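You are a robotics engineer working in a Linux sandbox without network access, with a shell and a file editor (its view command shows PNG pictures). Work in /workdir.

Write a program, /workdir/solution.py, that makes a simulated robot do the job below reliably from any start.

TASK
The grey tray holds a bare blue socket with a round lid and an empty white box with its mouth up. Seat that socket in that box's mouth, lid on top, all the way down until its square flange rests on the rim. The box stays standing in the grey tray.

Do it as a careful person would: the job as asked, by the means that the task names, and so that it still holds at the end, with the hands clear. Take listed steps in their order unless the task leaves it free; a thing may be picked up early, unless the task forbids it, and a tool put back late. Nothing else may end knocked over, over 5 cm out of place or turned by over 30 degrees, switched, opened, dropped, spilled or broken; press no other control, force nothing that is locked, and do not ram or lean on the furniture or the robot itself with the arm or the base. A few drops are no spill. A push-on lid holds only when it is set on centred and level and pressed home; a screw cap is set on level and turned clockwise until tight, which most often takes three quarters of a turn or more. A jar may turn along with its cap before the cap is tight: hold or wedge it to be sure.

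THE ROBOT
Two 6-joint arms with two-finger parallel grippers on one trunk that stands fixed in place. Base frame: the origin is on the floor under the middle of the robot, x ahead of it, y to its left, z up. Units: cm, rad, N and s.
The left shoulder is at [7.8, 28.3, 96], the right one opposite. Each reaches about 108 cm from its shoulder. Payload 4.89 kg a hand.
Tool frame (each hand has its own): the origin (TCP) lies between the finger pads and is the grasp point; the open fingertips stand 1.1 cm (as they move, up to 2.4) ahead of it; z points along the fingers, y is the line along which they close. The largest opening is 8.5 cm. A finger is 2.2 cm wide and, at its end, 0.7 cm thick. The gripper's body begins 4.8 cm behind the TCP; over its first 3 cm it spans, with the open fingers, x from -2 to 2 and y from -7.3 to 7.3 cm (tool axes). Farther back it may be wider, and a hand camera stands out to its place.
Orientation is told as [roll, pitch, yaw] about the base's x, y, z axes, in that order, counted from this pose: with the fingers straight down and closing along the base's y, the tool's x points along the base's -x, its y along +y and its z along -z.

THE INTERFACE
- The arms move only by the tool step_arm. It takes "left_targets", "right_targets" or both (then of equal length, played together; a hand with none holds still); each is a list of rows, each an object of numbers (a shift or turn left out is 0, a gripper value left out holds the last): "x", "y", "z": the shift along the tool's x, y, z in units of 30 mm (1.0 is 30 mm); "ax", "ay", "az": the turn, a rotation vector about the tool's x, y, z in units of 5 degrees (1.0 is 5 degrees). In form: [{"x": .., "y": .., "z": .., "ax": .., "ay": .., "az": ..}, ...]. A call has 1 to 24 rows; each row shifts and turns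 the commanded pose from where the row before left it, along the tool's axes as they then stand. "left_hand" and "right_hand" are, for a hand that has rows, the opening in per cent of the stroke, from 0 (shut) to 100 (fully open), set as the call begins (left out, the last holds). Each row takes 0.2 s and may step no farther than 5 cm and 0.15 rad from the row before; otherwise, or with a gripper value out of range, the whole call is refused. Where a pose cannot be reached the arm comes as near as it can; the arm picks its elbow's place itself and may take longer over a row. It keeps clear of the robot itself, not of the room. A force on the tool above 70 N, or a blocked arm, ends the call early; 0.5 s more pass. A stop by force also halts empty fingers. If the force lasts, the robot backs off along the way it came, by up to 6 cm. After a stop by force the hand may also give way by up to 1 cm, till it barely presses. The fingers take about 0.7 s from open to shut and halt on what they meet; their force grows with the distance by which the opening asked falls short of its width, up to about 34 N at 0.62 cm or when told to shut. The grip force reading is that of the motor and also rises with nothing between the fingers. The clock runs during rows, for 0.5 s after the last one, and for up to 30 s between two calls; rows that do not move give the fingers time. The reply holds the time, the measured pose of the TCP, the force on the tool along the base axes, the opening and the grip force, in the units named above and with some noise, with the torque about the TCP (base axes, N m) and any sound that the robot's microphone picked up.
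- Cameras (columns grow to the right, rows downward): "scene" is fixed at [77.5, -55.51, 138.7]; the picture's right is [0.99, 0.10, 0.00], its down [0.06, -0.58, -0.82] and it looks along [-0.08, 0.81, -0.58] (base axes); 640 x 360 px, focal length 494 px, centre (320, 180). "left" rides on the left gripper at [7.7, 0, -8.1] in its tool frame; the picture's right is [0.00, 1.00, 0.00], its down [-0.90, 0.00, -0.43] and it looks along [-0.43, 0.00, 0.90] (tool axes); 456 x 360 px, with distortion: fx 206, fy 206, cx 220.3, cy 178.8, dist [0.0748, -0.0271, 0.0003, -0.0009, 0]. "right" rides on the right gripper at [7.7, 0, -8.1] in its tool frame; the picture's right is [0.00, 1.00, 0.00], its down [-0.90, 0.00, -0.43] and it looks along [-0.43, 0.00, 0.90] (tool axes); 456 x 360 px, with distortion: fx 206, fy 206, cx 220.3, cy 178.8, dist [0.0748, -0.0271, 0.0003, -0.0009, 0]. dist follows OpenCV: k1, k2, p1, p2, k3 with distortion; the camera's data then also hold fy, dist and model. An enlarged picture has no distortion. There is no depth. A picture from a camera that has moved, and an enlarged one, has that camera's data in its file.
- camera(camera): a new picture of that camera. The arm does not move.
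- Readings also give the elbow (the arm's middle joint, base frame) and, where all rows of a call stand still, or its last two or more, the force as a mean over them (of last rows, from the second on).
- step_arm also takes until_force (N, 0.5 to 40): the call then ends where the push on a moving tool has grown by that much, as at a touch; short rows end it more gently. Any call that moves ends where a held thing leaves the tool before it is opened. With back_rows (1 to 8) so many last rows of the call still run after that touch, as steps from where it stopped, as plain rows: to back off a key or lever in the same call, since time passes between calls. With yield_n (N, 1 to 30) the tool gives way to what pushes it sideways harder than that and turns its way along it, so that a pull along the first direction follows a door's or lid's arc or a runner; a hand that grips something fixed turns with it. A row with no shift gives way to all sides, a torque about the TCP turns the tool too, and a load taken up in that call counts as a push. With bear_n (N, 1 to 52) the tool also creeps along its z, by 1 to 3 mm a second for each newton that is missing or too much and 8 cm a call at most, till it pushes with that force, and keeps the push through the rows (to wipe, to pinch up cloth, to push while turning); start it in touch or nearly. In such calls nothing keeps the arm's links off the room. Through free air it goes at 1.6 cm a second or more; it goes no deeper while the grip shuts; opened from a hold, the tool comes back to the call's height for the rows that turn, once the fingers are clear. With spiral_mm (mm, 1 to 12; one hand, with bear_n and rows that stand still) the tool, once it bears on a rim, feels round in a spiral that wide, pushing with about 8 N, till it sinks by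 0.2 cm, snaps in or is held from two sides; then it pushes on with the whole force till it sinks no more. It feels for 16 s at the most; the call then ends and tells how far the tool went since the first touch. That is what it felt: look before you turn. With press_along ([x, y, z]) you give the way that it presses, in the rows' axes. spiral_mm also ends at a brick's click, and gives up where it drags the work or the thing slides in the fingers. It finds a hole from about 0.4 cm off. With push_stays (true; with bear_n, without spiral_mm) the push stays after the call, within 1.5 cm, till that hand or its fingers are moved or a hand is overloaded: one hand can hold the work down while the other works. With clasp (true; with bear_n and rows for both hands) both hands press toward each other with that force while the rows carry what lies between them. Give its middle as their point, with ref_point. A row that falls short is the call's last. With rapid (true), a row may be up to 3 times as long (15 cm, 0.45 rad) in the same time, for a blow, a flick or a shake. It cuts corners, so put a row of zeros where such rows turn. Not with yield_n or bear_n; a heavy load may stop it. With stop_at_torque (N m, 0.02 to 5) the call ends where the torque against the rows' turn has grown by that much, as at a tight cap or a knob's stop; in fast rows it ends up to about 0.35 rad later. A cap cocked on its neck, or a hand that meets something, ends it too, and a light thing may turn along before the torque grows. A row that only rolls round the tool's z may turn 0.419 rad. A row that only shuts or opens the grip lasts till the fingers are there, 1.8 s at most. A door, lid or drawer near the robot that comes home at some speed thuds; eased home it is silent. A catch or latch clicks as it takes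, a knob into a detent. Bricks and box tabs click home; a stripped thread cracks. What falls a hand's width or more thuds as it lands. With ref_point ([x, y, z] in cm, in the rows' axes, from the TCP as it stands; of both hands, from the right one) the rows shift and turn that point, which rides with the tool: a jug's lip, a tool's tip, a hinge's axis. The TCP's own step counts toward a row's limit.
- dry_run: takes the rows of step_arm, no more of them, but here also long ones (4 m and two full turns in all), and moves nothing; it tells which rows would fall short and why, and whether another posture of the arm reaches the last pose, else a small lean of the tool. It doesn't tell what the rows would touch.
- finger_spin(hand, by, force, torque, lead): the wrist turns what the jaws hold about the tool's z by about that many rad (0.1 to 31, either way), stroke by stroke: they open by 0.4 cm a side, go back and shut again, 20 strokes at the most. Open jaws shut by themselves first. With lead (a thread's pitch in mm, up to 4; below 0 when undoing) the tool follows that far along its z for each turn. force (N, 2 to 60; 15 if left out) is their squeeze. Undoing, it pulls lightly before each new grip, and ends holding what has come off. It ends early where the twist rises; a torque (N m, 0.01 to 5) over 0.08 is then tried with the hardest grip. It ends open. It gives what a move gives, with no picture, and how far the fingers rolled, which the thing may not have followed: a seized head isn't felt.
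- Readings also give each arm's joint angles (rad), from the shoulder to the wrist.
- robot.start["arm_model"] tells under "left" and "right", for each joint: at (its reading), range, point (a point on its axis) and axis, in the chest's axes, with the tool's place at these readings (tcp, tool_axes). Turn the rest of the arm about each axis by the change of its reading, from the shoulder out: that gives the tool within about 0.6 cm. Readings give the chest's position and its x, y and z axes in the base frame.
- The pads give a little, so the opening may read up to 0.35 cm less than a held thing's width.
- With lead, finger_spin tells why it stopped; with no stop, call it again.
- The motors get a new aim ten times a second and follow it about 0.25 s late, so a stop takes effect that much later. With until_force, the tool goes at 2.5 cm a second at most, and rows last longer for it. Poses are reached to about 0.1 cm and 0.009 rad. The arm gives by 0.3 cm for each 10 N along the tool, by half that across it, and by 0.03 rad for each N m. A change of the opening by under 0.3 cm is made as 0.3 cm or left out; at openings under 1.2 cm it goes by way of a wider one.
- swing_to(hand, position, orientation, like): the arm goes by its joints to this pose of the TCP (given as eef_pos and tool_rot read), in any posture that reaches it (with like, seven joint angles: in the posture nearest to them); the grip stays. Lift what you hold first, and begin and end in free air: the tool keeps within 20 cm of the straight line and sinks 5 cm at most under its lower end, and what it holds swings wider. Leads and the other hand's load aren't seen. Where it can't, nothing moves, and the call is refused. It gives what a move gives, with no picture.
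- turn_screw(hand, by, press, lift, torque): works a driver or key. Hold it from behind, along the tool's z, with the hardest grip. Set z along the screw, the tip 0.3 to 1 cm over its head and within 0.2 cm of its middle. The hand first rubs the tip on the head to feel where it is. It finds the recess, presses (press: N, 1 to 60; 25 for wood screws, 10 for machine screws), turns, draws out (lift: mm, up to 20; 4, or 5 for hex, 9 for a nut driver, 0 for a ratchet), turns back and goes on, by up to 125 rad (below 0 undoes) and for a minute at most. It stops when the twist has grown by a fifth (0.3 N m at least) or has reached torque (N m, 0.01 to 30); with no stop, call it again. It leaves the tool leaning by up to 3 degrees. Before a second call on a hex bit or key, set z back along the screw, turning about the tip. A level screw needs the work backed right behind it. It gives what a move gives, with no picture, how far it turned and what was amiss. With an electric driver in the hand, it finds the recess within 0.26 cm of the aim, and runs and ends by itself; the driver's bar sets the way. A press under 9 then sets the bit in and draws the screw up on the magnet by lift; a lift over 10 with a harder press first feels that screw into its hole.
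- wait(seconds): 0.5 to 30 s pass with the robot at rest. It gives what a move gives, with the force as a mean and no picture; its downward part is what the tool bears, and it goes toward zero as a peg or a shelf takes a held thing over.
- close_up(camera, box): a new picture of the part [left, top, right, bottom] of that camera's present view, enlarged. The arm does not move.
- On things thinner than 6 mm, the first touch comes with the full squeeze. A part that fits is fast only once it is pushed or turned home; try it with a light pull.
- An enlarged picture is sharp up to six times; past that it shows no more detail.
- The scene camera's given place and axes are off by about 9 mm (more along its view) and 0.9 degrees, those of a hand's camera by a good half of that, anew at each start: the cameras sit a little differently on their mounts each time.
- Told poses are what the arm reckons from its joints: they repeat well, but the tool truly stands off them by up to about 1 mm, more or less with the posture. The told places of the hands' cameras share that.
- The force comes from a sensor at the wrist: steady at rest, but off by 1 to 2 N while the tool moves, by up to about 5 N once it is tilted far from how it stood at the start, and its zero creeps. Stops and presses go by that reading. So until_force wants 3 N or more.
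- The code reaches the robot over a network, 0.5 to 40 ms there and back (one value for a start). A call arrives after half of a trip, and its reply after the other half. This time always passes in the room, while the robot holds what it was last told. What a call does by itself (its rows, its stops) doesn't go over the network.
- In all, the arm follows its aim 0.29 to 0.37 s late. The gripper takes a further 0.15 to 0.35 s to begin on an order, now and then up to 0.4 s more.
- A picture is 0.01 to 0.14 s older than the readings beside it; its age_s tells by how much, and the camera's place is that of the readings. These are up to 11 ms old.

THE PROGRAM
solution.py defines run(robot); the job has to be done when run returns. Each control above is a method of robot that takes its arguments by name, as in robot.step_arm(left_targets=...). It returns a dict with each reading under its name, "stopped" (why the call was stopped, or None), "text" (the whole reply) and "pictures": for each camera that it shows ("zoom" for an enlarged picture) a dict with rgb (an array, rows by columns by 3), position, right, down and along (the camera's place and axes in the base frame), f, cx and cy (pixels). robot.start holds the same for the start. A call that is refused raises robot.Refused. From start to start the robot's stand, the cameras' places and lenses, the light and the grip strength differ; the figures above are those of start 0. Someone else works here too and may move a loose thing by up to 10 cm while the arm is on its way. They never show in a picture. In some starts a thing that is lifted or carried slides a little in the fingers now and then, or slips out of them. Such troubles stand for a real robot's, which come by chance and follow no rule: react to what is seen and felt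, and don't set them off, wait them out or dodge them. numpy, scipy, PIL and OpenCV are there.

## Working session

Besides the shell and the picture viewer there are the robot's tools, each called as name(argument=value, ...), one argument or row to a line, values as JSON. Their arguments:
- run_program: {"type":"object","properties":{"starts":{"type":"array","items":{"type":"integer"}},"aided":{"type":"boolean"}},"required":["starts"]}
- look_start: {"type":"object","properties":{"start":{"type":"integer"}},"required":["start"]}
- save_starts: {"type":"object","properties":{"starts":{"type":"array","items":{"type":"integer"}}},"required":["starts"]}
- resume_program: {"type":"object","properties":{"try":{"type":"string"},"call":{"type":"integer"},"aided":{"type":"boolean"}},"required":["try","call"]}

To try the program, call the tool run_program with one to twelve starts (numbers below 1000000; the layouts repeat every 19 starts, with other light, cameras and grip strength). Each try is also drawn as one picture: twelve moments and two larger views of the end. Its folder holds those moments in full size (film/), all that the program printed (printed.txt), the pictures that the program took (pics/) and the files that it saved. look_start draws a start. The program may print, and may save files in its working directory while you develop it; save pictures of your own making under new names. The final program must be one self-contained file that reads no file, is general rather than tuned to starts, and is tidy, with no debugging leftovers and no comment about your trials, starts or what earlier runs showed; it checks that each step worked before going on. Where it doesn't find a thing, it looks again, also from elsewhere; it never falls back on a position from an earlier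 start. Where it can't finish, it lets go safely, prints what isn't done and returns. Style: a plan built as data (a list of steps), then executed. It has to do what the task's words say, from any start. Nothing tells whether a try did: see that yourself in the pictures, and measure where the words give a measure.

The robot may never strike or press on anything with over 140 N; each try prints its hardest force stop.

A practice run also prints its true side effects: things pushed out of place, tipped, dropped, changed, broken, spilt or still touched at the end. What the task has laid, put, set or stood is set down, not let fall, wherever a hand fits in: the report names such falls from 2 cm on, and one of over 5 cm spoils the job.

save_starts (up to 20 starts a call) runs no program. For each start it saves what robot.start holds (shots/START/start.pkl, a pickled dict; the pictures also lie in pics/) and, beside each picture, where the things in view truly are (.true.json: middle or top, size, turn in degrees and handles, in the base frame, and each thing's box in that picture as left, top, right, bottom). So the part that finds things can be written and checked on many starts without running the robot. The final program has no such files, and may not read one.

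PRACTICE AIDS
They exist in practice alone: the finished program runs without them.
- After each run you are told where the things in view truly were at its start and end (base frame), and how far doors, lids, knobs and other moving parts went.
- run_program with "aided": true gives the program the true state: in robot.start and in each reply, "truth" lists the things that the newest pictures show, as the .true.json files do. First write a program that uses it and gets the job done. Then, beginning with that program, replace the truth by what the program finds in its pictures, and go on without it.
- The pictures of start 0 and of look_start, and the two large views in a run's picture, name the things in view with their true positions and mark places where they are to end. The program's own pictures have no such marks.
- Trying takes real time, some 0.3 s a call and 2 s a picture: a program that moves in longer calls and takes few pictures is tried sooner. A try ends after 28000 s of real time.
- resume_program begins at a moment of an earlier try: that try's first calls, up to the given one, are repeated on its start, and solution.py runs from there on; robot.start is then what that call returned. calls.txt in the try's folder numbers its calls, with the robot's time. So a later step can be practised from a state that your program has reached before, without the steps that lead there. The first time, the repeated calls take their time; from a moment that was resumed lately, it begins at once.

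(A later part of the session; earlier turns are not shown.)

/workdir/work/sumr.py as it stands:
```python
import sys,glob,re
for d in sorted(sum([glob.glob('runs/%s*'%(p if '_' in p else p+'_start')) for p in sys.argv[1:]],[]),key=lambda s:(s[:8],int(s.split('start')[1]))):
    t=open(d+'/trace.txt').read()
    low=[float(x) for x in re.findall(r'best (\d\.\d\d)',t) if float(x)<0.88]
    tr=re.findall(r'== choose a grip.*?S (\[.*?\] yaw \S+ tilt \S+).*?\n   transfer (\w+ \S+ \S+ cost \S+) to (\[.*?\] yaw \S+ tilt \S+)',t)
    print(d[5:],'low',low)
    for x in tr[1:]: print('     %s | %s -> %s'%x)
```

run_program(
  starts=[47,48,49,50,51,52],
)

```text
start 47: the program ran to its end; ended at 220 s after 144 calls; force stops 0; side effects: none; picture: runs/013_start47/film.png
truly, at the start (base frame, cm): lidded socket middle [98.1, -6.6, 80.1], turned -90.0 degrees; socket box mouth top [98.0, 5.4, 80.1], turned -90.0 degrees
truly, at the end (base frame, cm): lidded socket middle [97.9, 5.4, 81.9], turned 90.0 degrees; socket box mouth top [97.9, 5.4, 80.1], turned -90.0 degrees
truly, parts that move: socket lid turns from 0 (shut) to 115 (open) degrees: -0 at the start, -0 to -0 on the way, -0 at the end; gasket carton front flap turns from -90 (shut) to 8 (open) degrees: 8 at the start, 8 to 8 on the way, 8 at the end; gasket carton right flap turns from -90 (shut) to 0 (open) degrees: 0 at the start, 0 to 0 on the way, 0 at the end; socket lid turns from 0 (shut) to 115 (open) degrees: -0 at the start, -0 to -0 on the way, -0 at the end; socket lid turns from 0 (shut) to 115 (open) degrees: -0 at the start, -0 to -0 on the way, -0 at the end; socket lid turns from 0 (shut) to 115 (open) degrees: -0 at the start, -0 to -0 on the way, -0 at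 the end; socket lid turns from 0 (shut) to 115 (open) degrees: -0 at the start, -0 to -0 on the way, -0 at the end; socket lid turns from 0 (shut) to 115 (open) degrees: -0 at the start, -0 to -0 on the way, -0 at the end
lift the socket: (dropped on purpose)
check the seat: the socket is not seated yet
lift the socket: the right hand's move ended early (stopped in row 6 (right hand): the held thing left the tool; the commanded pose is now the measured one)
lift the socket: the right hand's move ended early (stopped in row 6 (right hand): the held thing left the tool; the commanded pose is now the measured one)
check the box: the right hand's move ended early (stopped in row 8 (right hand): the held thing left the tool; the commanded pose is now the measured one)
The socket is seated in the box.

start 48: the program ran to its end; ended at 1076 s after 719 calls; force stops 0; side effects: none; picture: runs/013_start48/film.png
truly, at the start (base frame, cm): lidded socket middle [98.1, -6.6, 80.1], turned -90.0 degrees; socket box mouth top [98.0, 5.4, 80.1], turned -90.0 degrees
truly, at the end (base frame, cm): lidded socket middle [106.0, 1.4, 80.1], turned -33.0 degrees; socket box mouth top [98.0, 5.4, 80.1], turned -90.0 degrees; cable gland middle [91.1, 7.2, 79.2], turned 125.0 degrees; grey parts tray middle [95.0, -0.6, 78.7], turned -90.0 degrees; socket box middle [98.0, 5.4, 80.4], turned -90.0 degrees; socket lid middle [106.0, 1.6, 78.4], turned to -0.0 degrees (shut 0.0, open 115.0); cross-head screwdriver middle [107.0, 23.4, 79.2], turned -96.0 degrees
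truly, parts that move: socket lid turns from 0 (shut) to 115 (open) degrees: -0 at the start, -0 to -0 on the way, -0 at the end; gasket carton front flap turns from -90 (shut) to 8 (open) degrees: 8 at the start, 8 to 8 on the way, 8 at the end; gasket carton right flap turns from -90 (shut) to 0 (open) degrees: 0 at the start, 0 to 0 on the way, 0 at the end; socket lid turns from 0 (shut) to 115 (open) degrees: -0 at the start, -0 to -0 on the way, -0 at the end; socket lid turns from 0 (shut) to 115 (open) degrees: -0 at the start, -0 to -0 on the way, -0 at the end; socket lid turns from 0 (shut) to 115 (open) degrees: -0 at the start, -0 to -0 on the way, -0 at the end; socket lid turns from 0 (shut) to 115 (open) degrees: -0 at the start, -0 to -0 on the way, -0 at the end; socket lid turns from 0 (shut) to 115 (open) degrees: -0 at the start, -0 to -0 on the way, -0 at the end
lift the socket: (dropped on purpose)
choose a grip: neither hand can take the socket as it lies
lift the socket: the arm cannot bring the socket there as it is now held
choose a grip: neither hand can take the socket as it lies
choose a grip: neither hand can take the socket as it lies
choose a grip: neither hand can take the socket as it lies
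choose a grip: neither hand can take the socket as it lies
choose a grip: neither hand can take the socket as it lies
choose a grip: neither hand can take the socket as it lies
choose a grip: neither hand can take the socket as it lies
choose a grip: neither hand can take the socket as it lies
choose a grip: neither hand can take the socket as it lies
choose a grip: neither hand can take the socket as it lies
choose a grip: neither hand can take the socket as it lies
choose a grip: neither hand can take the socket as it lies
choose a grip: neither hand can take the socket as it lies
choose a grip: neither hand can take the socket as it lies
choose a grip: neither hand can take the socket as it lies
choose a grip: neither hand can take the socket as it lies
choose a grip: neither hand can take the socket as it lies
choose a grip: neither hand can take the socket as it lies
Not done: choose a grip, approach the socket, reach round the socket, grip the socket, lift the socket, check the box, carry the socket, lower the socket, let go, check the seat, withdraw the hand.

start 49: the program ran to its end; ended at 74 s after 59 calls; force stops 0; side effects: none; picture: runs/013_start49/film.png
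truly, at the start (base frame, cm): lidded socket middle [98.1, -6.6, 80.1], turned -90.0 degrees; socket box mouth top [98.0, 5.4, 80.1], turned -90.0 degrees
truly, at the end (base frame, cm): lidded socket middle [98.1, 5.3, 81.9], turned -90.0 degrees; socket box mouth top [98.1, 5.3, 80.1], turned -90.0 degrees
truly, parts that move: socket lid turns from 0 (shut) to 115 (open) degrees: -0 at the start, -0 to -0 on the way, -0 at the end; gasket carton front flap turns from -90 (shut) to 8 (open) degrees: 8 at the start, 8 to 8 on the way, 8 at the end; gasket carton right flap turns from -90 (shut) to 0 (open) degrees: 0 at the start, 0 to 0 on the way, 0 at the end; socket lid turns from 0 (shut) to 115 (open) degrees: -0 at the start, -0 to -0 on the way, -0 at the end; socket lid turns from 0 (shut) to 115 (open) degrees: -0 at the start, -0 to -0 on the way, -0 at the end; socket lid turns from 0 (shut) to 115 (open) degrees: -0 at the start, -0 to -0 on the way, -0 at the end; socket lid turns from 0 (shut) to 115 (open) degrees: -0 at the start, -0 to -0 on the way, -0 at the end; socket lid turns from 0 (shut) to 115 (open) degrees: -0 at the start, -0 to -0 on the way, -0 at the end
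lift the socket: (dropped on purpose)
The socket is seated in the box.

start 50: the program ran to its end; ended at 105 s after 74 calls; force stops 0; side effects: none; picture: runs/013_start50/film.png
truly, at the start (base frame, cm): lidded socket middle [98.1, -6.6, 80.1], turned -90.0 degrees; socket box mouth top [98.0, 5.4, 80.1], turned -90.0 degrees; socket lid middle [97.9, -6.6, 81.8], turned to -0.0 degrees (shut 0.0, open 115.0); grey parts tray middle [95.0, -0.6, 78.7], turned -90.0 degrees; cable gland middle [91.1, 7.2, 79.2], turned 125.0 degrees
truly, at the end (base frame, cm): lidded socket middle [97.9, 5.2, 81.9], turned 178.0 degrees; socket box mouth top [98.0, 5.3, 80.1], turned -90.0 degrees
truly, parts that move: socket lid turns from 0 (shut) to 115 (open) degrees: -0 at the start, -0 to -0 on the way, -0 at the end; gasket carton front flap turns from -90 (shut) to 8 (open) degrees: 8 at the start, 8 to 8 on the way, 8 at the end; gasket carton right flap turns from -90 (shut) to 0 (open) degrees: 0 at the start, 0 to 0 on the way, 0 at the end; socket lid turns from 0 (shut) to 115 (open) degrees: -0 at the start, -0 to -0 on the way, -0 at the end; socket lid turns from 0 (shut) to 115 (open) degrees: -0 at the start, -0 to -0 on the way, -0 at the end; socket lid turns from 0 (shut) to 115 (open) degrees: -0 at the start, -0 to -0 on the way, -0 at the end; socket lid turns from 0 (shut) to 115 (open) degrees: -0 at the start, -0 to -0 on the way, -0 at the end; socket lid turns from 0 (shut) to 115 (open) degrees: -0 at the start, -0 to -0 on the way, -0 at the end
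lift the socket: (dropped on purpose)
lower the socket: the socket does not come to rest squarely
The socket is seated in the box.

start 51: the program ran to its end; ended at 129 s after 91 calls; force stops 0; side effects: none; picture: runs/013_start51/film.png
truly, at the start (base frame, cm): lidded socket middle [98.1, -6.6, 80.1], turned -90.0 degrees; socket box mouth top [98.0, 5.4, 80.1], turned -90.0 degrees
truly, at the end (base frame, cm): lidded socket middle [98.0, 5.5, 81.9], turned 180.0 degrees; socket box mouth top [98.0, 5.5, 80.1], turned -90.0 degrees
truly, parts that move: socket lid turns from 0 (shut) to 115 (open) degrees: -0 at the start, -0 to -0 on the way, -0 at the end; gasket carton front flap turns from -90 (shut) to 8 (open) degrees: 8 at the start, 8 to 8 on the way, 8 at the end; gasket carton right flap turns from -90 (shut) to 0 (open) degrees: 0 at the start, 0 to 0 on the way, 0 at the end; socket lid turns from 0 (shut) to 115 (open) degrees: -0 at the start, -0 to -0 on the way, -0 at the end; socket lid turns from 0 (shut) to 115 (open) degrees: -0 at the start, -0 to -0 on the way, -0 at the end; socket lid turns from 0 (shut) to 115 (open) degrees: -0 at the start, -0 to -0 on the way, -0 at the end; socket lid turns from 0 (shut) to 115 (open) degrees: -0 at the start, -0 to -0 on the way, -0 at the end; socket lid turns from 0 (shut) to 115 (open) degrees: -0 at the start, -0 to -0 on the way, -0 at the end
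lift the socket: (dropped on purpose)
check the seat: the socket is not seated yet
The socket is seated in the box.

start 52: the program ran to its end; ended at 305 s after 208 calls; force stops 0; side effects: none; picture: runs/013_start52/film.png
truly, at the start (base frame, cm): lidded socket middle [98.1, -6.6, 80.1], turned -90.0 degrees; socket box mouth top [98.0, 5.4, 80.1], turned -90.0 degrees; cable gland middle [91.1, 7.2, 79.2], turned 125.0 degrees
truly, at the end (base frame, cm): lidded socket middle [98.0, 5.4, 81.9], turned -91.0 degrees; socket box mouth top [98.0, 5.4, 80.1], turned -90.0 degrees
truly, parts that move: socket lid turns from 0 (shut) to 115 (open) degrees: -0 at the start, -0 to -0 on the way, -0 at the end; gasket carton front flap turns from -90 (shut) to 8 (open) degrees: 8 at the start, 8 to 8 on the way, 8 at the end; gasket carton right flap turns from -90 (shut) to 0 (open) degrees: 0 at the start, 0 to 0 on the way, 0 at the end; socket lid turns from 0 (shut) to 115 (open) degrees: -0 at the start, -0 to -0 on the way, -0 at the end; socket lid turns from 0 (shut) to 115 (open) degrees: -0 at the start, -0 to -0 on the way, -0 at the end; socket lid turns from 0 (shut) to 115 (open) degrees: -0 at the start, -0 to -0 on the way, -0 at the end; socket lid turns from 0 (shut) to 115 (open) degrees: -0 at the start, -0 to -0 on the way, -0 at the end; gasket carton back flap turns from -90 (shut) to 0 (open) degrees: -1.6 at the start, -1.6 to -1.6 on the way, -1.6 at the end
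approach the socket: the socket is no longer where it was
lift the socket: (dropped on purpose)
carry the socket: the socket is not seen as it was gripped
lower the socket: the socket is not seen as it was gripped
lift the socket: the socket is not seen as it was gripped
lower the socket: nothing bears the socket where it should rest
check the seat: the socket is not seated yet
The socket is seated in the box.
```

```bash
cd /workdir && python3 work/sumr.py 013; grep -v -e 'wait' -e outline -e '  fit' runs/013_start47/trace.txt | sed -n '30,150p' | cut -c1-230 | grep -v -e close_up -e 'camera'
```

```text
013_start47 low [0.84, 0.86, 0.87]
     [91.4  -5.65 79.68] yaw 179.0 tilt 179.6 | right 3.5 4.5 cost 3.0 -> [78.67 -5.16 80.77] yaw -60.0 tilt 82.0
     [78.8  -5.35 79.87] yaw -59.0 tilt 65.7 | right 4.4 5.4 cost 1.7 -> [97.94  5.37 82.4 ] yaw -90.2 tilt 0.0
     [ 81.38 -10.5   80.28] yaw -45.9 tilt 67.3 | right 4.4 5.4 cost 0.7 -> [97.99  5.39 82.43] yaw -0.2 tilt 0.0
     [ 84.   -15.68  80.26] yaw -89.2 tilt 66.6 | right 4.4 5.4 cost 0.7 -> [97.92  5.33 82.48] yaw -0.3 tilt 0.0
     [ 75.85 -13.84  80.39] yaw -127.3 tilt 67.6 | right 5.5 6.5 cost 9.3 -> [97.91  5.34 82.46] yaw 179.8 tilt 0.0
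013_start48 low [0.73, 0.84, 0.86, 0.83, 0.85, 0.85, 0.86, 0.85, 0.84, 0.85, 0.85, 0.85, 0.84, 0.85, 0.86, 0.85, 0.85, 0.85, 0.86, 0.85, 0.85, 0.85]
     [106.8    1.67  78.73] yaw 57.2 tilt 174.3 | right 4.4 5.4 cost 0.0 -> [97.93  5.43 82.51] yaw -0.0 tilt 0.0
     [106.05   1.57  79.51] yaw -123.3 tilt 173.5 | left 3.5 4.0 cost 3.0 -> [82.01 12.47 80.72] yaw 165.0 tilt 82.0
     [106.22   1.58  79.05] yaw 56.7 tilt 174.9 | left 3.5 4.0 cost 3.0 -> [82.01 12.47 80.72] yaw 165.0 tilt 82.0
     [106.2    1.62  79.12] yaw 56.7 tilt 174.3 | left 3.5 4.0 cost 3.0 -> [82.01 12.47 80.72] yaw 165.0 tilt 82.0
     [106.2    1.58  79.13] yaw -123.3 tilt 174.3 | left 3.5 4.0 cost 3.0 -> [82.01 12.47 80.72] yaw 165.0 tilt 82.0
     [106.21   1.59  79.14] yaw -123.3 tilt 174.2 | left 3.5 4.0 cost 3.0 -> [82.01 12.47 80.72] yaw 165.0 tilt 82.0
     [106.21   1.5   79.04] yaw 56.4 tilt 175.9 | left 3.5 4.0 cost 3.0 -> [82.01 12.47 80.72] yaw 165.0 tilt 82.0
     [106.29   1.61  79.02] yaw 57.1 tilt 173.6 | left 3.5 4.0 cost 3.0 -> [82.01 12.47 80.72] yaw 165.0 tilt 82.0
     [106.2    1.59  79.11] yaw -123.3 tilt 174.6 | left 3.5 4.0 cost 3.0 -> [82.01 12.47 80.72] yaw 165.0 tilt 82.0
     [106.27   1.59  78.99] yaw -123.2 tilt 173.9 | left 3.5 4.0 cost 3.0 -> [82.01 12.47 80.72] yaw 165.0 tilt 82.0
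     [106.22   1.6   79.06] yaw 56.8 tilt 174.8 | left 3.5 4.0 cost 3.0 -> [82.01 12.47 80.72] yaw 165.0 tilt 82.0
     [106.22   1.59  79.09] yaw -123.2 tilt 174.5 | left 3.5 4.0 cost 3.0 -> [82.01 12.47 80.72] yaw 165.0 tilt 82.0
     [106.24   1.61  79.07] yaw 56.7 tilt 174.6 | left 3.5 4.0 cost 3.0 -> [82.01 12.47 80.72] yaw 165.0 tilt 82.0
     [106.23   1.62  79.12] yaw 56.8 tilt 174.4 | left 3.5 4.0 cost 3.0 -> [82.01 12.47 80.72] yaw 165.0 tilt 82.0
     [106.28   1.62  79.02] yaw 57.0 tilt 173.7 | left 3.5 4.0 cost 3.0 -> [82.01 12.47 80.72] yaw 165.0 tilt 82.0
     [106.2    1.59  79.11] yaw -123.3 tilt 174.2 | left 3.5 4.0 cost 3.0 -> [82.01 12.47 80.72] yaw 165.0 tilt 82.0
     [106.31   1.6   78.99] yaw 57.0 tilt 173.7 | left 3.5 4.0 cost 3.0 -> [82.01 12.47 80.72] yaw 165.0 tilt 82.0
     [106.28   1.6   78.98] yaw 57.0 tilt 173.8 | left 3.5 4.0 cost 3.0 -> [82.01 12.47 80.72] yaw 165.0 tilt 82.0
     [106.2    1.6   79.12] yaw -123.3 tilt 174.7 | left 3.5 4.0 cost 3.0 -> [82.01 12.47 80.72] yaw 165.0 tilt 82.0
     [106.21   1.61  79.1 ] yaw -123.3 tilt 174.7 | left 3.5 4.0 cost 3.0 -> [82.01 12.47 80.72] yaw 165.0 tilt 82.0
013_start49 low []
     [98.46  4.82 82.58] yaw 3.8 tilt 0.3 | right 4.4 5.4 cost 0.0 -> [98.02  5.36 82.55] yaw -0.1 tilt 0.0
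013_start50 low [0.84, 0.87, 0.86]
     [90.02 -0.18 80.6 ] yaw -24.2 tilt 66.6 | right 4.4 5.4 cost 1.7 -> [98.02  5.36 82.58] yaw -90.1 tilt 0.0
013_start51 low []
     [92.24  0.71 80.37] yaw -36.4 tilt 66.1 | right 5.15 6.15 cost 2.0 -> [78.11 -3.9  80.53] yaw -30.0 tilt 67.0
     [78.17 -3.98 80.08] yaw -29.9 tilt 66.1 | left 5.5 6.5 cost 8.0 -> [98.02  5.46 82.34] yaw -90.2 tilt 0.0
013_start52 low [0.48, 0.74, 0.79, 0.7, 0.73, 0.77, 0.76, 0.7, 0.69, 0.85, 0.84, 0.87, 0.86, 0.82, 0.83, 0.81, 0.82]
     [91.75 -8.87 80.69] yaw -0.5 tilt 0.3 | right 4.4 5.4 cost 0.0 -> [98.05  5.35 82.5 ] yaw -0.0 tilt 0.0
     [95.56 -6.13 80.67] yaw 12.9 tilt 66.4 | right 5.15 6.15 cost 2.0 -> [78.77 -5.4  80.68] yaw -15.0 tilt 67.0
     [95.71 -6.04 80.5 ] yaw 13.9 tilt 66.8 | right 5.15 6.15 cost 2.0 -> [78.86 -5.36 80.68] yaw -15.0 tilt 67.0
     [95.77 -6.   80.51] yaw 14.1 tilt 66.6 | left 5.15 6.15 cost 2.0 -> [78.89 -5.33 80.67] yaw 45.0 tilt 67.0
     [78.83 -5.51 79.92] yaw 46.9 tilt 66.3 | left 4.4 5.4 cost 0.7 -> [97.68  5.44 82.38] yaw 0.0 tilt 0.0
   21 step_arm right 7 {} t 26.2 [97.25, -4.99, 88.7] w 4.4 F [0.9, 1.3, 0.4] 
   22 step_arm right 4 {'right_hand': 82.3529411764706} t 28.3 [97.25, -4.99, 88.69] w 6.99 F [0.7, 1.5, 0.5] 
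   23 step_arm right 4 {'right_hand': 0.0} t 30.6 [97.25, -4.99, 88.69] w 0.0 F [0.8, 1.3, 0.8] 
== lift the socket (0.2s) S [98.03 -6.66 85.31] yaw 0.0 tilt 0.3 B [97.97  5.36 82.49] yaw 0.0 tilt 0.0
!! lift the socket: (dropped on purpose)
   25 step_arm right 5 {} t 33.9 [95.66, -4.51, 92.27] w 0.0 F [1.2, 1.1, 0.5] 
   26 step_arm right 4 {'right_hand': 100.0} t 36.4 [95.66, -4.51, 92.27] w 8.51 F [1.3, 0.9, 0.6] 
   27 swing_to right 0 {} t 38.1 [87.44, -3.3, 92.74] w 8.51 F [1.8, 1.6, 1.6] 
      best 0.93
== find the socket (0.6s) S [91.4  -5.65 79.68] yaw 179.0 tilt 179.6 B [97.97  5.36 82.49] yaw 0.0 tilt 0.0
== find the box (0.3s) S [91.4  -5.65 79.68] yaw 179.0 tilt 179.6 B [97.95  5.32 82.46] yaw -0.2 tilt 0.0
   32 swing_to right 0 {} t 41.4 [73.03, 3.65, 106.27] w 8.51 F [2.1, 2.0, 1.0] 
== choose a grip (1.1s) S [91.4  -5.65 79.68] yaw 179.0 tilt 179.6 B [97.95  5.32 82.46] yaw -0.2 tilt 0.0
   transfer right 3.5 4.5 cost 3.0 to [78.67 -5.16 80.77] yaw -60.0 tilt 82.0 [array([12.49,  0.26, 94.55]), array([ 4.71,  0.79, 99.98])] z [ 0.65 -0.02 -0.76] [-0.42  0.73 -0.53]
   35 swing_to right 0 {} t 47.6 [88.34, -5.58, 92.24] w 8.51 F [0.9, 1.3, 1.2] 
   37 step_arm right 4 {'right_hand': 52.94117647058823} t 50.5 [88.34, -5.58, 92.25] w 4.51 F [1.0, 1.6, 1.6] 
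   38 step_arm right 6 {} t 52.4 [88.37, -5.59, 84.98] w 4.51 F [0.9, 1.2, 1.7] 
      best 0.92
== approach the socket (0.1s) S [91.38 -5.63 79.73] yaw 178.8 tilt 179.6 B [97.95  5.32 82.46] yaw -0.2 tilt 0.0
   40 step_arm right 3 {} t 53.8 [88.29, -5.56, 85.02] w 4.51 F [1.3, 1.3, 1.3] 
   41 step_arm right 10 {'until_force': 8} t 56.5 [90.6, -5.56, 82.34] w 4.51 F [0.8, 1.7, 1.6] 
== reach round the socket (0.0s) S [91.38 -5.63 79.73] yaw 178.8 tilt 179.6 B [97.95  5.32 82.46] yaw -0.2 tilt 0.0
   42 step_arm right 4 {'right_hand': 0.0} t 58.6 [90.6, -5.56, 82.36] w 3.59 F [0.7, 1.5, 1.8] 
== grip the socket (0.0s) S [91.38 -5.63 79.73] yaw 178.8 tilt 179.6 B [97.95  5.32 82.46] yaw -0.2 tilt 0.0
      best 0.84
   44 step_arm right 6 {} t 61.1 [90.62, -5.57, 87.03] w 3.59 F [1.0, 0.8, 0.4] 
      best 0.88
== lift the socket (1.3s) S [91.39 -5.59 84.37] yaw 178.9 tilt 179.3 B [97.95  5.32 82.46] yaw -0.2 tilt 0.0
== check the box (0.0s) S [91.39 -5.59 84.37] yaw 178.9 tilt 179.3 B [97.95  5.32 82.46] yaw -0.2 tilt 0.0
   46 step_arm right 23 {} t 67.1 [80.08, -7.54, 85.79] w 3.59 F [1.0, 0.4, -1.7] 
      best 0.86
== carry the socket (0.6s) S [78.68 -5.14 85.44] yaw -60.8 tilt 81.9 B [97.95  5.32 82.46] yaw -0.2 tilt 0.0
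   48 step_arm right 18 {'until_force': 4} t 72.0 [80.04, -7.56, 80.92] w 3.59 F [0.0, -0.4, -1.1] 
   49 step_arm right 2 {'until_force': 4} t 73.2 [80.03, -7.56, 80.87] w 3.59 F [0.1, -0.4, 0.1] stopped in row 2 (right hand): the force on the tool changed by as much as was asked; the commanded pose now lies on the row's line, 
      best 0.87
== lower the socket (0.4s) S [78.61 -5.14 80.5 ] yaw -59.0 tilt 81.8 B [97.95  5.32 82.46] yaw -0.2 tilt 0.0
   51 step_arm right 4 {'right_hand': 52.94117647058823} t 75.6 [80.03, -7.56, 80.87] w 4.55 F [0.2, -0.3, -0.7] 
   52 step_arm right 9 {} t 78.1 [81.5, -10.12, 92.31] w 4.55 F [0.6, -0.2, -1.7] 
== let go (0.0s) S [78.61 -5.14 80.5 ] yaw -59.0 tilt 81.8 B [97.95  5.32 82.46] yaw -0.2 tilt 0.0
   53 swing_to right 0 {} t 82.8 [68.71, -3.41, 92.48] w 4.55 F [2.2, 1.9, 1.9] 
   55 step_arm right 4 {'right_hand': 100.0} t 85.9 [68.71, -3.43, 92.5] w 8.51 F [1.9, 1.4, 1.6] 
      best 0.93
== check the seat (1.0s) S [78.8  -5.35 79.87] yaw -59.0 tilt 65.7 B [97.95  5.32 82.46] yaw -0.2 tilt 0.0
!! check the seat: the socket is not seated yet
== find the box (0.3s) S [78.8  -5.35 79.87] yaw -59.0 tilt 65.7 B [97.94  5.37 82.4 ] yaw -0.2 tilt 0.0
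== choose a grip (0.1s) S [78.8  -5.35 79.87] yaw -59.0 tilt 65.7 B [97.94  5.37 82.4 ] yaw -0.2 tilt 0.0
   transfer right 4.4 5.4 cost 1.7 to [97.94  5.37 82.4 ] yaw -90.2 tilt 0.0 [array([ 15.75,   1.55, 102.97]), array([ 0.69,  2.24, 93.33])] z [ 0.26 -0.06 -0.96] [ 0.22  0.8  -0.56]
   59 swing_to right 0 {} t 92.9 [76.77, -3.54, 92.17] w 8.51 F [0.4, 0.3, 0.1] 
   61 step_arm right 4 {'right_hand': 63.529411764705884} t 96.1 [76.77, -3.54, 92.17] w 5.44 F [0.6, -0.3, 0.0] 
   62 step_arm right 6 {} t 98.0 [76.75, -3.59, 85.26] w 5.44 F [-0.1, -0.4, 0.7] 
      best 0.92
== approach the socket (0.1s) S [78.58 -5.38 80.27] yaw -61.0 tilt 67.5 B [97.94  5.37 82.4 ] yaw -0.2 tilt 0.0
   64 step_arm right 3 {} t 99.3 [76.4, -3.5, 85.58] w 5.44 F [0.1, -0.2, 0.1] 
   65 step_arm right 10 {'until_force': 8} t 102.1 [77.37, -3.77, 82.22] w 5.44 F [0.6, 0.3, 0.6] 
== reach round the socket (0.0s) S [78.58 -5.38 80.27] yaw -61.0 tilt 67.5 B [97.94  5.37 82.4 ] yaw -0.2 tilt 0.0
   66 step_arm right 4 {'right_hand': 0.0} t 104.0 [77.37, -3.77, 82.24] w 4.4 F [0.3, 0.2, 0.9] 
== grip the socket (0.0s) S [78.58 -5.38 80.27] yaw -61.0 tilt 67.5 B [97.94  5.37 82.4 ] yaw -0.2 tilt 0.0
      best 0.91
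   68 step_arm right 6 {} t 105.4 [77.37, -3.79, 87.14] w 3.29 F [0.7, 0.0, -0.1] stopped in row 6 (right hand): the held thing left the tool; the commanded pose is now the measured one
== lift the socket (0.1s) S [78.55 -5.39 80.28] yaw -60.9 tilt 67.6 B [97.94  5.37 82.4 ] yaw -0.2 tilt 0.0
!! lift the socket: the right hand's move ended early (stopped in row 6 (right hand): the held thing left the tool; the commanded pose is now the measured one)
   70 step_arm right 5 {} t 108.6 [76.39, -3.47, 92.17] w 0.0 F [0.2, -0.4, -0.1] 
   71 step_arm right 4 {'right_hand': 100.0} t 111.1 [76.39, -3.47, 92.17] w 8.51 F [0.7, -0.5, 0.3] 
   72 swing_to right 0 {} t 116.7 [67.57, -2.05, 92.59] w 8.51 F [1.9, 1.8, 1.6] 
      best 0.92
== find the socket (0.9s) S [ 81.38 -10.5   80.28] yaw -45.9 tilt 67.3 B [97.94  5.37 82.4 ] yaw -0.2 tilt 0.0
== find the box (0.3s) S [ 81.38 -10.5   80.28] yaw -45.9 tilt 67.3 B [97.99  5.39 82.43] yaw -0.2 tilt 0.0
== choose a grip (0.0s) S [ 81.38 -10.5   80.28] yaw -45.9 tilt 67.3 B [97.99  5.39 82.43] yaw -0.2 tilt 0.0
   transfer right 4.4 5.4 cost 0.7 to [97.99  5.39 82.43] yaw -0.2 tilt 0.0 [array([  7.3 ,  -2.2 , 107.17]), array([ 3.24, -2.89, 90.51])] z [-0.14  0.14 -0.98] [ 0.83 -0.   -0.56]
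   77 swing_to right 0 {} t 121.5 [83.22, -12.37, 92.25] w 8.51 F [0.1, -0.7, -0.7] 
   79 step_arm right 4 {'right_hand': 63.529411764705884} t 124.6 [83.23, -12.36, 92.24] w 5.44 F [0.7, -0.5, -0.6] 
   80 step_arm right 6 {} t 126.5 [83.24, -12.35, 85.64] w 5.44 F [-0.3, -0.6, -0.1] 
      best 0.96
== approach the socket (0.1s) S [ 81.3  -10.48  80.31] yaw -45.0 tilt 66.6 B [97.99  5.39 82.43] yaw -0.2 tilt 0.0
   82 step_arm right 3 {} t 127.9 [83.14, -12.29, 85.78] w 5.44 F [-0.3, -0.4, -0.6] 
   83 step_arm right 10 {'until_force': 8} t 130.6 [82.62, -11.94, 82.35] w 5.44 F [-0.1, -0.8, -0.1] 
== reach round the socket (0.0s) S [ 81.3  -10.48  80.31] yaw -45.0 tilt 66.6 B [97.99  5.39 82.43] yaw -0.2 tilt 0.0
   84 step_arm right 4 {'right_hand': 0.0} t 132.7 [82.62, -11.95, 82.37] w 4.4 F [-0.3, -0.6, -0.2] 
== grip the socket (0.0s) S [ 81.3  -10.48  80.31] yaw -45.0 tilt 66.6 B [97.99  5.39 82.43] yaw -0.2 tilt 0.0
      best 0.92
   86 step_arm right 6 {} t 134.5 [82.61, -11.95, 87.3] w 3.33 F [-0.3, -0.2, -1.0] stopped in row 6 (right hand): the held thing left the tool; the commanded pose is now the measured one
== lift the socket (0.1s) S [ 81.25 -10.57  80.33] yaw -45.7 tilt 66.9 B [97.99  5.39 82.43] yaw -0.2 tilt 0.0
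!! lift the socket: the right hand's move ended early (stopped in row 6 (right hand): the held thing left the tool; the commanded pose is now the measured one)
   88 step_arm right 5 {} t 137.8 [83.07, -12.41, 92.21] w 0.0 F [0.1, -1.0, -1.2] 
   89 step_arm right 4 {'right_hand': 100.0} t 140.3 [83.07, -12.41, 92.2] w 8.51 F [-0.4, -0.9, -1.0] 
   90 swing_to right 0 {} t 142.8 [73.26, -8.55, 92.65] w 8.51 F [1.9, 1.3, 1.4] 
      best 0.91
== find the socket (0.9s) S [ 84.   -15.68  80.26] yaw -89.2 tilt 66.6 B [97.99  5.39 82.43] yaw -0.2 tilt 0.0
== find the box (0.3s) S [ 84.   -15.68  80.26] yaw -89.2 tilt 66.6 B [97.92  5.33 82.48] yaw -0.3 tilt 0.0
== choose a grip (0.0s) S [ 84.   -15.68  80.26] yaw -89.2 tilt 66.6 B [97.92  5.33 82.48] yaw -0.3 tilt 0.0
   transfer right 4.4 5.4 cost 0.7 to [97.92  5.33 82.48] yaw -0.3 tilt 0.0 [array([ 11.29,  -1.51, 105.99]), array([ 3.32, -2.89, 90.56])] z [-0.01  0.18 -0.98] [ 0.83 -0.   -0.56]
   95 swing_to right 0 {} t 147.2 [84.13, -18.27, 92.3] w 8.51 F [0.3, -0.4, -0.5] 
   97 step_arm right 4 {'right_hand': 63.529411764705884} t 150.3 [84.14, -18.26, 92.29] w 5.4 F [0.4, -0.1, -0.4] 
   98 step_arm right 6 {} t 152.2 [84.08, -18.2, 85.67] w 5.4 F [-0.4, -0.2, -0.4] 
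      best 0.96
== approach the socket (0.1s) S [ 83.93 -15.66  80.31] yaw -88.1 tilt 66.6 B [97.92  5.33 82.48] yaw -0.3 tilt 0.0
   100 step_arm right 3 {} t 153.6 [84.05, -18.27, 85.78] w 5.4 F [0.1, -0.3, 0.2] 
   101 step_arm right 10 {'until_force': 8} t 156.3 [83.95, -17.62, 82.29] w 5.4 F [0.2, -0.8, -0.5] 
```

```bash
cd /workdir && f(){ grep -v -e 'wait' -e outline -e close_up -e 'camera' runs/$1/trace.txt | cut -c1-200; }; f 013_start47 | tail -42 | head -32; echo; f 013_start50 | sed -n '/dropped/,$p' | sed -n '/choose a grip/,$p' | cut -c1-170
```

```text
== choose a grip (0.1s) S [ 75.85 -13.84  80.39] yaw -127.3 tilt 67.6 B [97.91  5.34 82.46] yaw -0.2 tilt 0.0
   transfer right 5.5 6.5 cost 9.3 to [97.91  5.34 82.46] yaw 179.8 tilt 0.0 [array([ 26.68,   1.04, 101.12]), array([ 1.61,  2.37, 92.53])] z [ 0.35  0.09 -0.93] [ 0.29  0.78 -0.56]
   117 swing_to right 0 {} t 177.7 [72.87, -13.22, 92.28] w 8.47 F [0.1, 0.1, 0.5] 
   119 step_arm right 4 {'right_hand': 76.47058823529412} t 180.6 [72.86, -13.21, 92.28] w 6.47 F [0.3, 0.3, 0.1] 
   120 step_arm right 6 {} t 182.5 [72.98, -13.27, 85.38] w 6.47 F [0.0, 0.7, 0.4] 
      fit 0.96 [ 75.82 -13.84  80.27] yaw -127.4 tilt 67.7
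      best 0.96
== approach the socket (0.1s) S [ 75.82 -13.84  80.27] yaw -127.4 tilt 67.7 B [97.91  5.34 82.46] yaw -0.2 tilt 0.0
   122 step_arm right 3 {} t 183.9 [72.89, -13.2, 85.29] w 6.47 F [0.6, 0.5, 0.6] 
   123 step_arm right 10 {'until_force': 8} t 186.6 [74.09, -12.9, 81.99] w 6.47 F [0.3, -0.2, 0.7] 
== reach round the socket (0.0s) S [ 75.82 -13.84  80.27] yaw -127.4 tilt 67.7 B [97.91  5.34 82.46] yaw -0.2 tilt 0.0
   124 step_arm right 4 {'right_hand': 0.0} t 188.7 [74.09, -12.9, 82.01] w 5.7 F [0.3, 0.1, 0.7] 
== grip the socket (0.0s) S [ 75.82 -13.84  80.27] yaw -127.4 tilt 67.7 B [97.91  5.34 82.46] yaw -0.2 tilt 0.0
      fit 0.93 [ 75.88 -13.83  80.29] yaw -127.6 tilt 67.4
      best 0.93
   126 step_arm right 6 {} t 190.7 [74.06, -12.87, 86.98] w 5.7 F [0.6, 0.6, -0.1] 
      fit 0.94 [ 75.84 -13.82  85.28] yaw -127.6 tilt 67.6
      best 0.94
== lift the socket (0.2s) S [ 75.84 -13.82  85.28] yaw -127.6 tilt 67.6 B [97.91  5.34 82.46] yaw -0.2 tilt 0.0
   129 step_arm right 18 {} t 195.3 [94.86, -3.06, 87.8] w 5.7 F [0.6, 1.0, -0.5] 
      fit 0.91 [95.23 -2.21 85.32] yaw 179.8 tilt 0.3
      best 0.91
== check the box (0.4s) S [95.23 -2.21 85.32] yaw 179.8 tilt 0.3 B [97.93  5.4  82.46] yaw -0.2 tilt 0.0
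   132 step_arm right 8 {} t 197.8 [97.59, 4.56, 87.81] w 5.7 F [0.1, 1.0, -0.4] 
      fit 0.91 [97.95  5.41 85.34] yaw 179.6 tilt 0.6
      best 0.91
== carry the socket (0.1s) S [97.95  5.41 85.34] yaw 179.6 tilt 0.6 B [97.93  5.4  82.46] yaw -0.2 tilt 0.0
   134 step_arm right 12 {'until_force': 4} t 201.4 [97.62, 4.61, 84.99] w 5.7 F [0.3, 1.2, 0.8] stopped in row 12 (right hand): the force on the tool changed by as much as was asked; the commanded po
      fit 0.92 [98.02  5.47 82.52] yaw 179.9 tilt 0.3
      best 0.92
== lower the socket (0.1s) S [98.02  5.47 82.52] yaw 179.9 tilt 0.3 B [97.93  5.4  82.46] yaw -0.2 tilt 0.0
   136 step_arm right 4 {'right_hand': 76.47058823529412} t 203.4 [97.62, 4.61, 85.0] w 6.55 F [0.3, 1.1, 0.2] 

== choose a grip (0.1s) S [90.02 -0.18 80.6 ] yaw -24.2 tilt 66.6 B [98.02  5.36 82.58] yaw -0.1 tilt 0.0
   transfer right 4.4 5.4 cost 1.7 to [98.02  5.36 82.58] yaw -90.1 tilt 0.0 [array([  6.5 ,   0.89, 102.9 ]), array([ 0.61,  2.24, 93.54])] z [ 0.26  0.11 -0.96] [ 0.22 
   32 swing_to right 0 {} t 45.1 [87.22, 0.03, 92.36] w 8.53 F [-0.8, 0.2, -0.8] 
   34 step_arm right 4 {'right_hand': 63.529411764705884} t 48.0 [87.21, 0.03, 92.36] w 5.45 F [-1.1, 0.2, -0.5] 
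   35 step_arm right 6 {} t 49.8 [87.21, -0.02, 85.96] w 5.45 F [-0.9, 0.2, 0.1] 
      fit 0.94 [90.13 -0.23 80.76] yaw -25.0 tilt 67.8
      best 0.94
== approach the socket (0.1s) S [90.13 -0.23 80.76] yaw -25.0 tilt 67.8 B [98.02  5.36 82.58] yaw -0.1 tilt 0.0
   37 step_arm right 3 {} t 51.1 [87.23, 0.06, 86.07] w 5.45 F [-1.0, 0.4, -0.9] 
   38 step_arm right 10 {'until_force': 8} t 53.7 [88.18, 0.32, 82.66] w 5.45 F [-1.1, -0.5, 0.0] 
== reach round the socket (0.0s) S [90.13 -0.23 80.76] yaw -25.0 tilt 67.8 B [98.02  5.36 82.58] yaw -0.1 tilt 0.0
   39 step_arm right 4 {'right_hand': 0.0} t 55.5 [88.18, 0.33, 82.68] w 4.41 F [-0.8, -0.1, 0.0] 
== grip the socket (0.0s) S [90.13 -0.23 80.76] yaw -25.0 tilt 67.8 B [98.02  5.36 82.58] yaw -0.1 tilt 0.0
      fit 0.84 [90.12 -0.26 80.73] yaw -25.2 tilt 67.6
      fit 0.84 [90.12 -0.26 80.73] yaw -25.2 tilt 67.7
      best 0.84
   41 step_arm right 6 {} t 58.0 [88.22, 0.37, 87.32] w 4.41 F [-0.5, 0.2, -0.8] 
      fit 0.87 [90.14 -0.22 85.36] yaw -25.4 tilt 67.4
      fit 0.87 [90.14 -0.22 85.36] yaw -25.4 tilt 67.4
      best 0.87
== lift the socket (1.3s) S [90.14 -0.22 85.36] yaw -25.4 tilt 67.4 B [98.02  5.36 82.58] yaw -0.1 tilt 0.0
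== check the box (0.2s) S [90.14 -0.22 85.36] yaw -25.4 tilt 67.4 B [97.9   5.28 82.79] yaw 0.0 tilt 0.0
   44 step_arm right 19 {} t 63.3 [97.57, 4.16, 88.25] w 4.41 F [-0.9, 0.1, -0.8] 
      fit 0.86 [97.91  5.25 85.69] yaw -89.7 tilt 0.2
      fit 0.86 [97.91  5.25 85.69] yaw -89.7 tilt 0.2
      best 0.86
== carry the socket (0.7s) S [97.91  5.25 85.69] yaw -89.7 tilt 0.2 B [97.9   5.28 82.79] yaw 0.0 tilt 0.0
   46 step_arm right 12 {'until_force': 4} t 67.0 [97.57, 4.2, 85.26] w 4.41 F [-0.4, -0.1, 0.1] 
   47 step_arm right 3 {'until_force': 4} t 68.3 [97.59, 4.17, 85.12] w 4.41 F [-0.5, 0.2, 1.1] stopped in row 3 (right hand): the force on the tool changed by as much as
      fit 0.89 [97.93  5.24 82.54] yaw -90.1 tilt 0.5
      best 0.89
   49 step_arm right 3 {} t 69.6 [97.6, 4.18, 85.59] w 4.41 F [-0.2, -0.4, -0.9] 
   50 step_arm right 3 {} t 70.8 [97.52, 4.2, 85.88] w 4.41 F [0.2, 0.4, -1.0] 
   51 step_arm right 4 {'until_force': 4} t 72.2 [97.59, 4.15, 85.15] w 4.41 F [-0.6, 0.6, -0.4] 
   52 step_arm right 2 {'until_force': 4} t 73.4 [97.57, 4.29, 85.12] w 4.41 F [-0.2, 0.5, 1.2] stopped in row 2 (right hand): the force on the tool changed by as much as
      fit 0.87 [97.87  5.36 82.6 ] yaw -89.6 tilt 0.3
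      fit 0.88 [97.87  5.36 82.59] yaw -89.6 tilt 0.2
      best 0.88
   54 step_arm right 3 {} t 75.1 [97.57, 4.29, 85.59] w 4.41 F [-0.2, 0.5, -0.4] 
   55 step_arm right 3 {} t 76.3 [97.59, 4.14, 85.78] w 4.41 F [-0.2, 0.1, -0.7] 
   56 step_arm right 4 {'until_force': 4} t 77.7 [97.56, 4.29, 85.13] w 4.41 F [-0.2, 0.2, 0.2] 
   57 step_arm right 2 {'until_force': 4} t 78.9 [97.6, 4.17, 85.12] w 4.41 F [0.0, 0.6, 0.8] stopped in row 2 (right hand): the force on the tool changed by as much as w
      fit 0.88 [97.94  5.29 82.6 ] yaw -90.2 tilt 0.2
      fit 0.88 [97.94  5.29 82.6 ] yaw -90.2 tilt 0.2
      best 0.88
   59 step_arm right 3 {} t 80.8 [97.57, 4.16, 85.63] w 4.41 F [0.5, -0.1, -1.1] 
   60 step_arm right 3 {} t 82.0 [97.61, 4.18, 85.8] w 4.41 F [-0.4, 0.7, -0.9] 
   61 step_arm right 4 {'until_force': 4} t 83.4 [97.61, 4.19, 85.14] w 4.41 F [0.5, 0.6, 1.4] 
   62 step_arm right 2 {'until_force': 4} t 84.6 [97.58, 4.14, 85.12] w 4.41 F [-0.1, 0.5, 1.3] stopped in row 2 (right hand): the force on the tool changed by as much as
      fit 0.88 [97.9   5.24 82.58] yaw -89.6 tilt 0.3
      best 0.88
   64 step_arm right 3 {} t 85.9 [97.58, 4.11, 85.61] w 4.41 F [0.1, 0.2, -0.5] 
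   65 step_arm right 3 {} t 87.1 [97.6, 4.21, 85.8] w 4.41 F [0.2, 0.1, -1.3] 
== lower the socket (1.4s) S [97.9   5.24 82.58] yaw -89.6 tilt 0.3 B [97.9   5.28 82.79] yaw 0.0 tilt 0.0
!! lower the socket: the socket does not come to rest squarely
   66 step_arm right 4 {'right_hand': 63.529411764705884} t 88.9 [97.59, 4.21, 85.8] w 5.37 F [-0.2, 0.1, -0.8] 
   67 step_arm right 7 {} t 90.9 [96.85, 1.39, 92.6] w 5.37 F [-0.1, 0.5, -1.0] 
== let go (0.0s) S [97.9   5.24 82.58] yaw -89.6 tilt 0.3 B [97.9   5.28 82.79] yaw 0.0 tilt 0.0
   68 swing_to right 0 {} t 97.2 [88.07, 6.95, 94.56] w 5.37 F [0.0, 0.4, -0.6] 
   70 step_arm right 4 {'right_hand': 100.0} t 100.0 [88.06, 6.94, 94.6] w 8.53 F [-0.3, 0.7, -1.3] 
      fit 0.96 [97.95  5.28 82.56] yaw -92.3 tilt 0.2
      best 0.96
== check the seat (0.4s) S [97.95  5.28 82.56] yaw -92.3 tilt 0.2 B [97.9   5.28 82.79] yaw 0.0 tilt 0.0
   73 swing_to right 0 {} t 103.8 [51.97, -42.01, 107.99] w 8.53 F [0.0, -0.1, -0.9] 
== withdraw the hand (0.0s) S [97.95  5.28 82.56] yaw -92.3 tilt 0.2 B [97.9   5.28 82.79] yaw 0.0 tilt 0.0
!! The socket is seated in the box.
```

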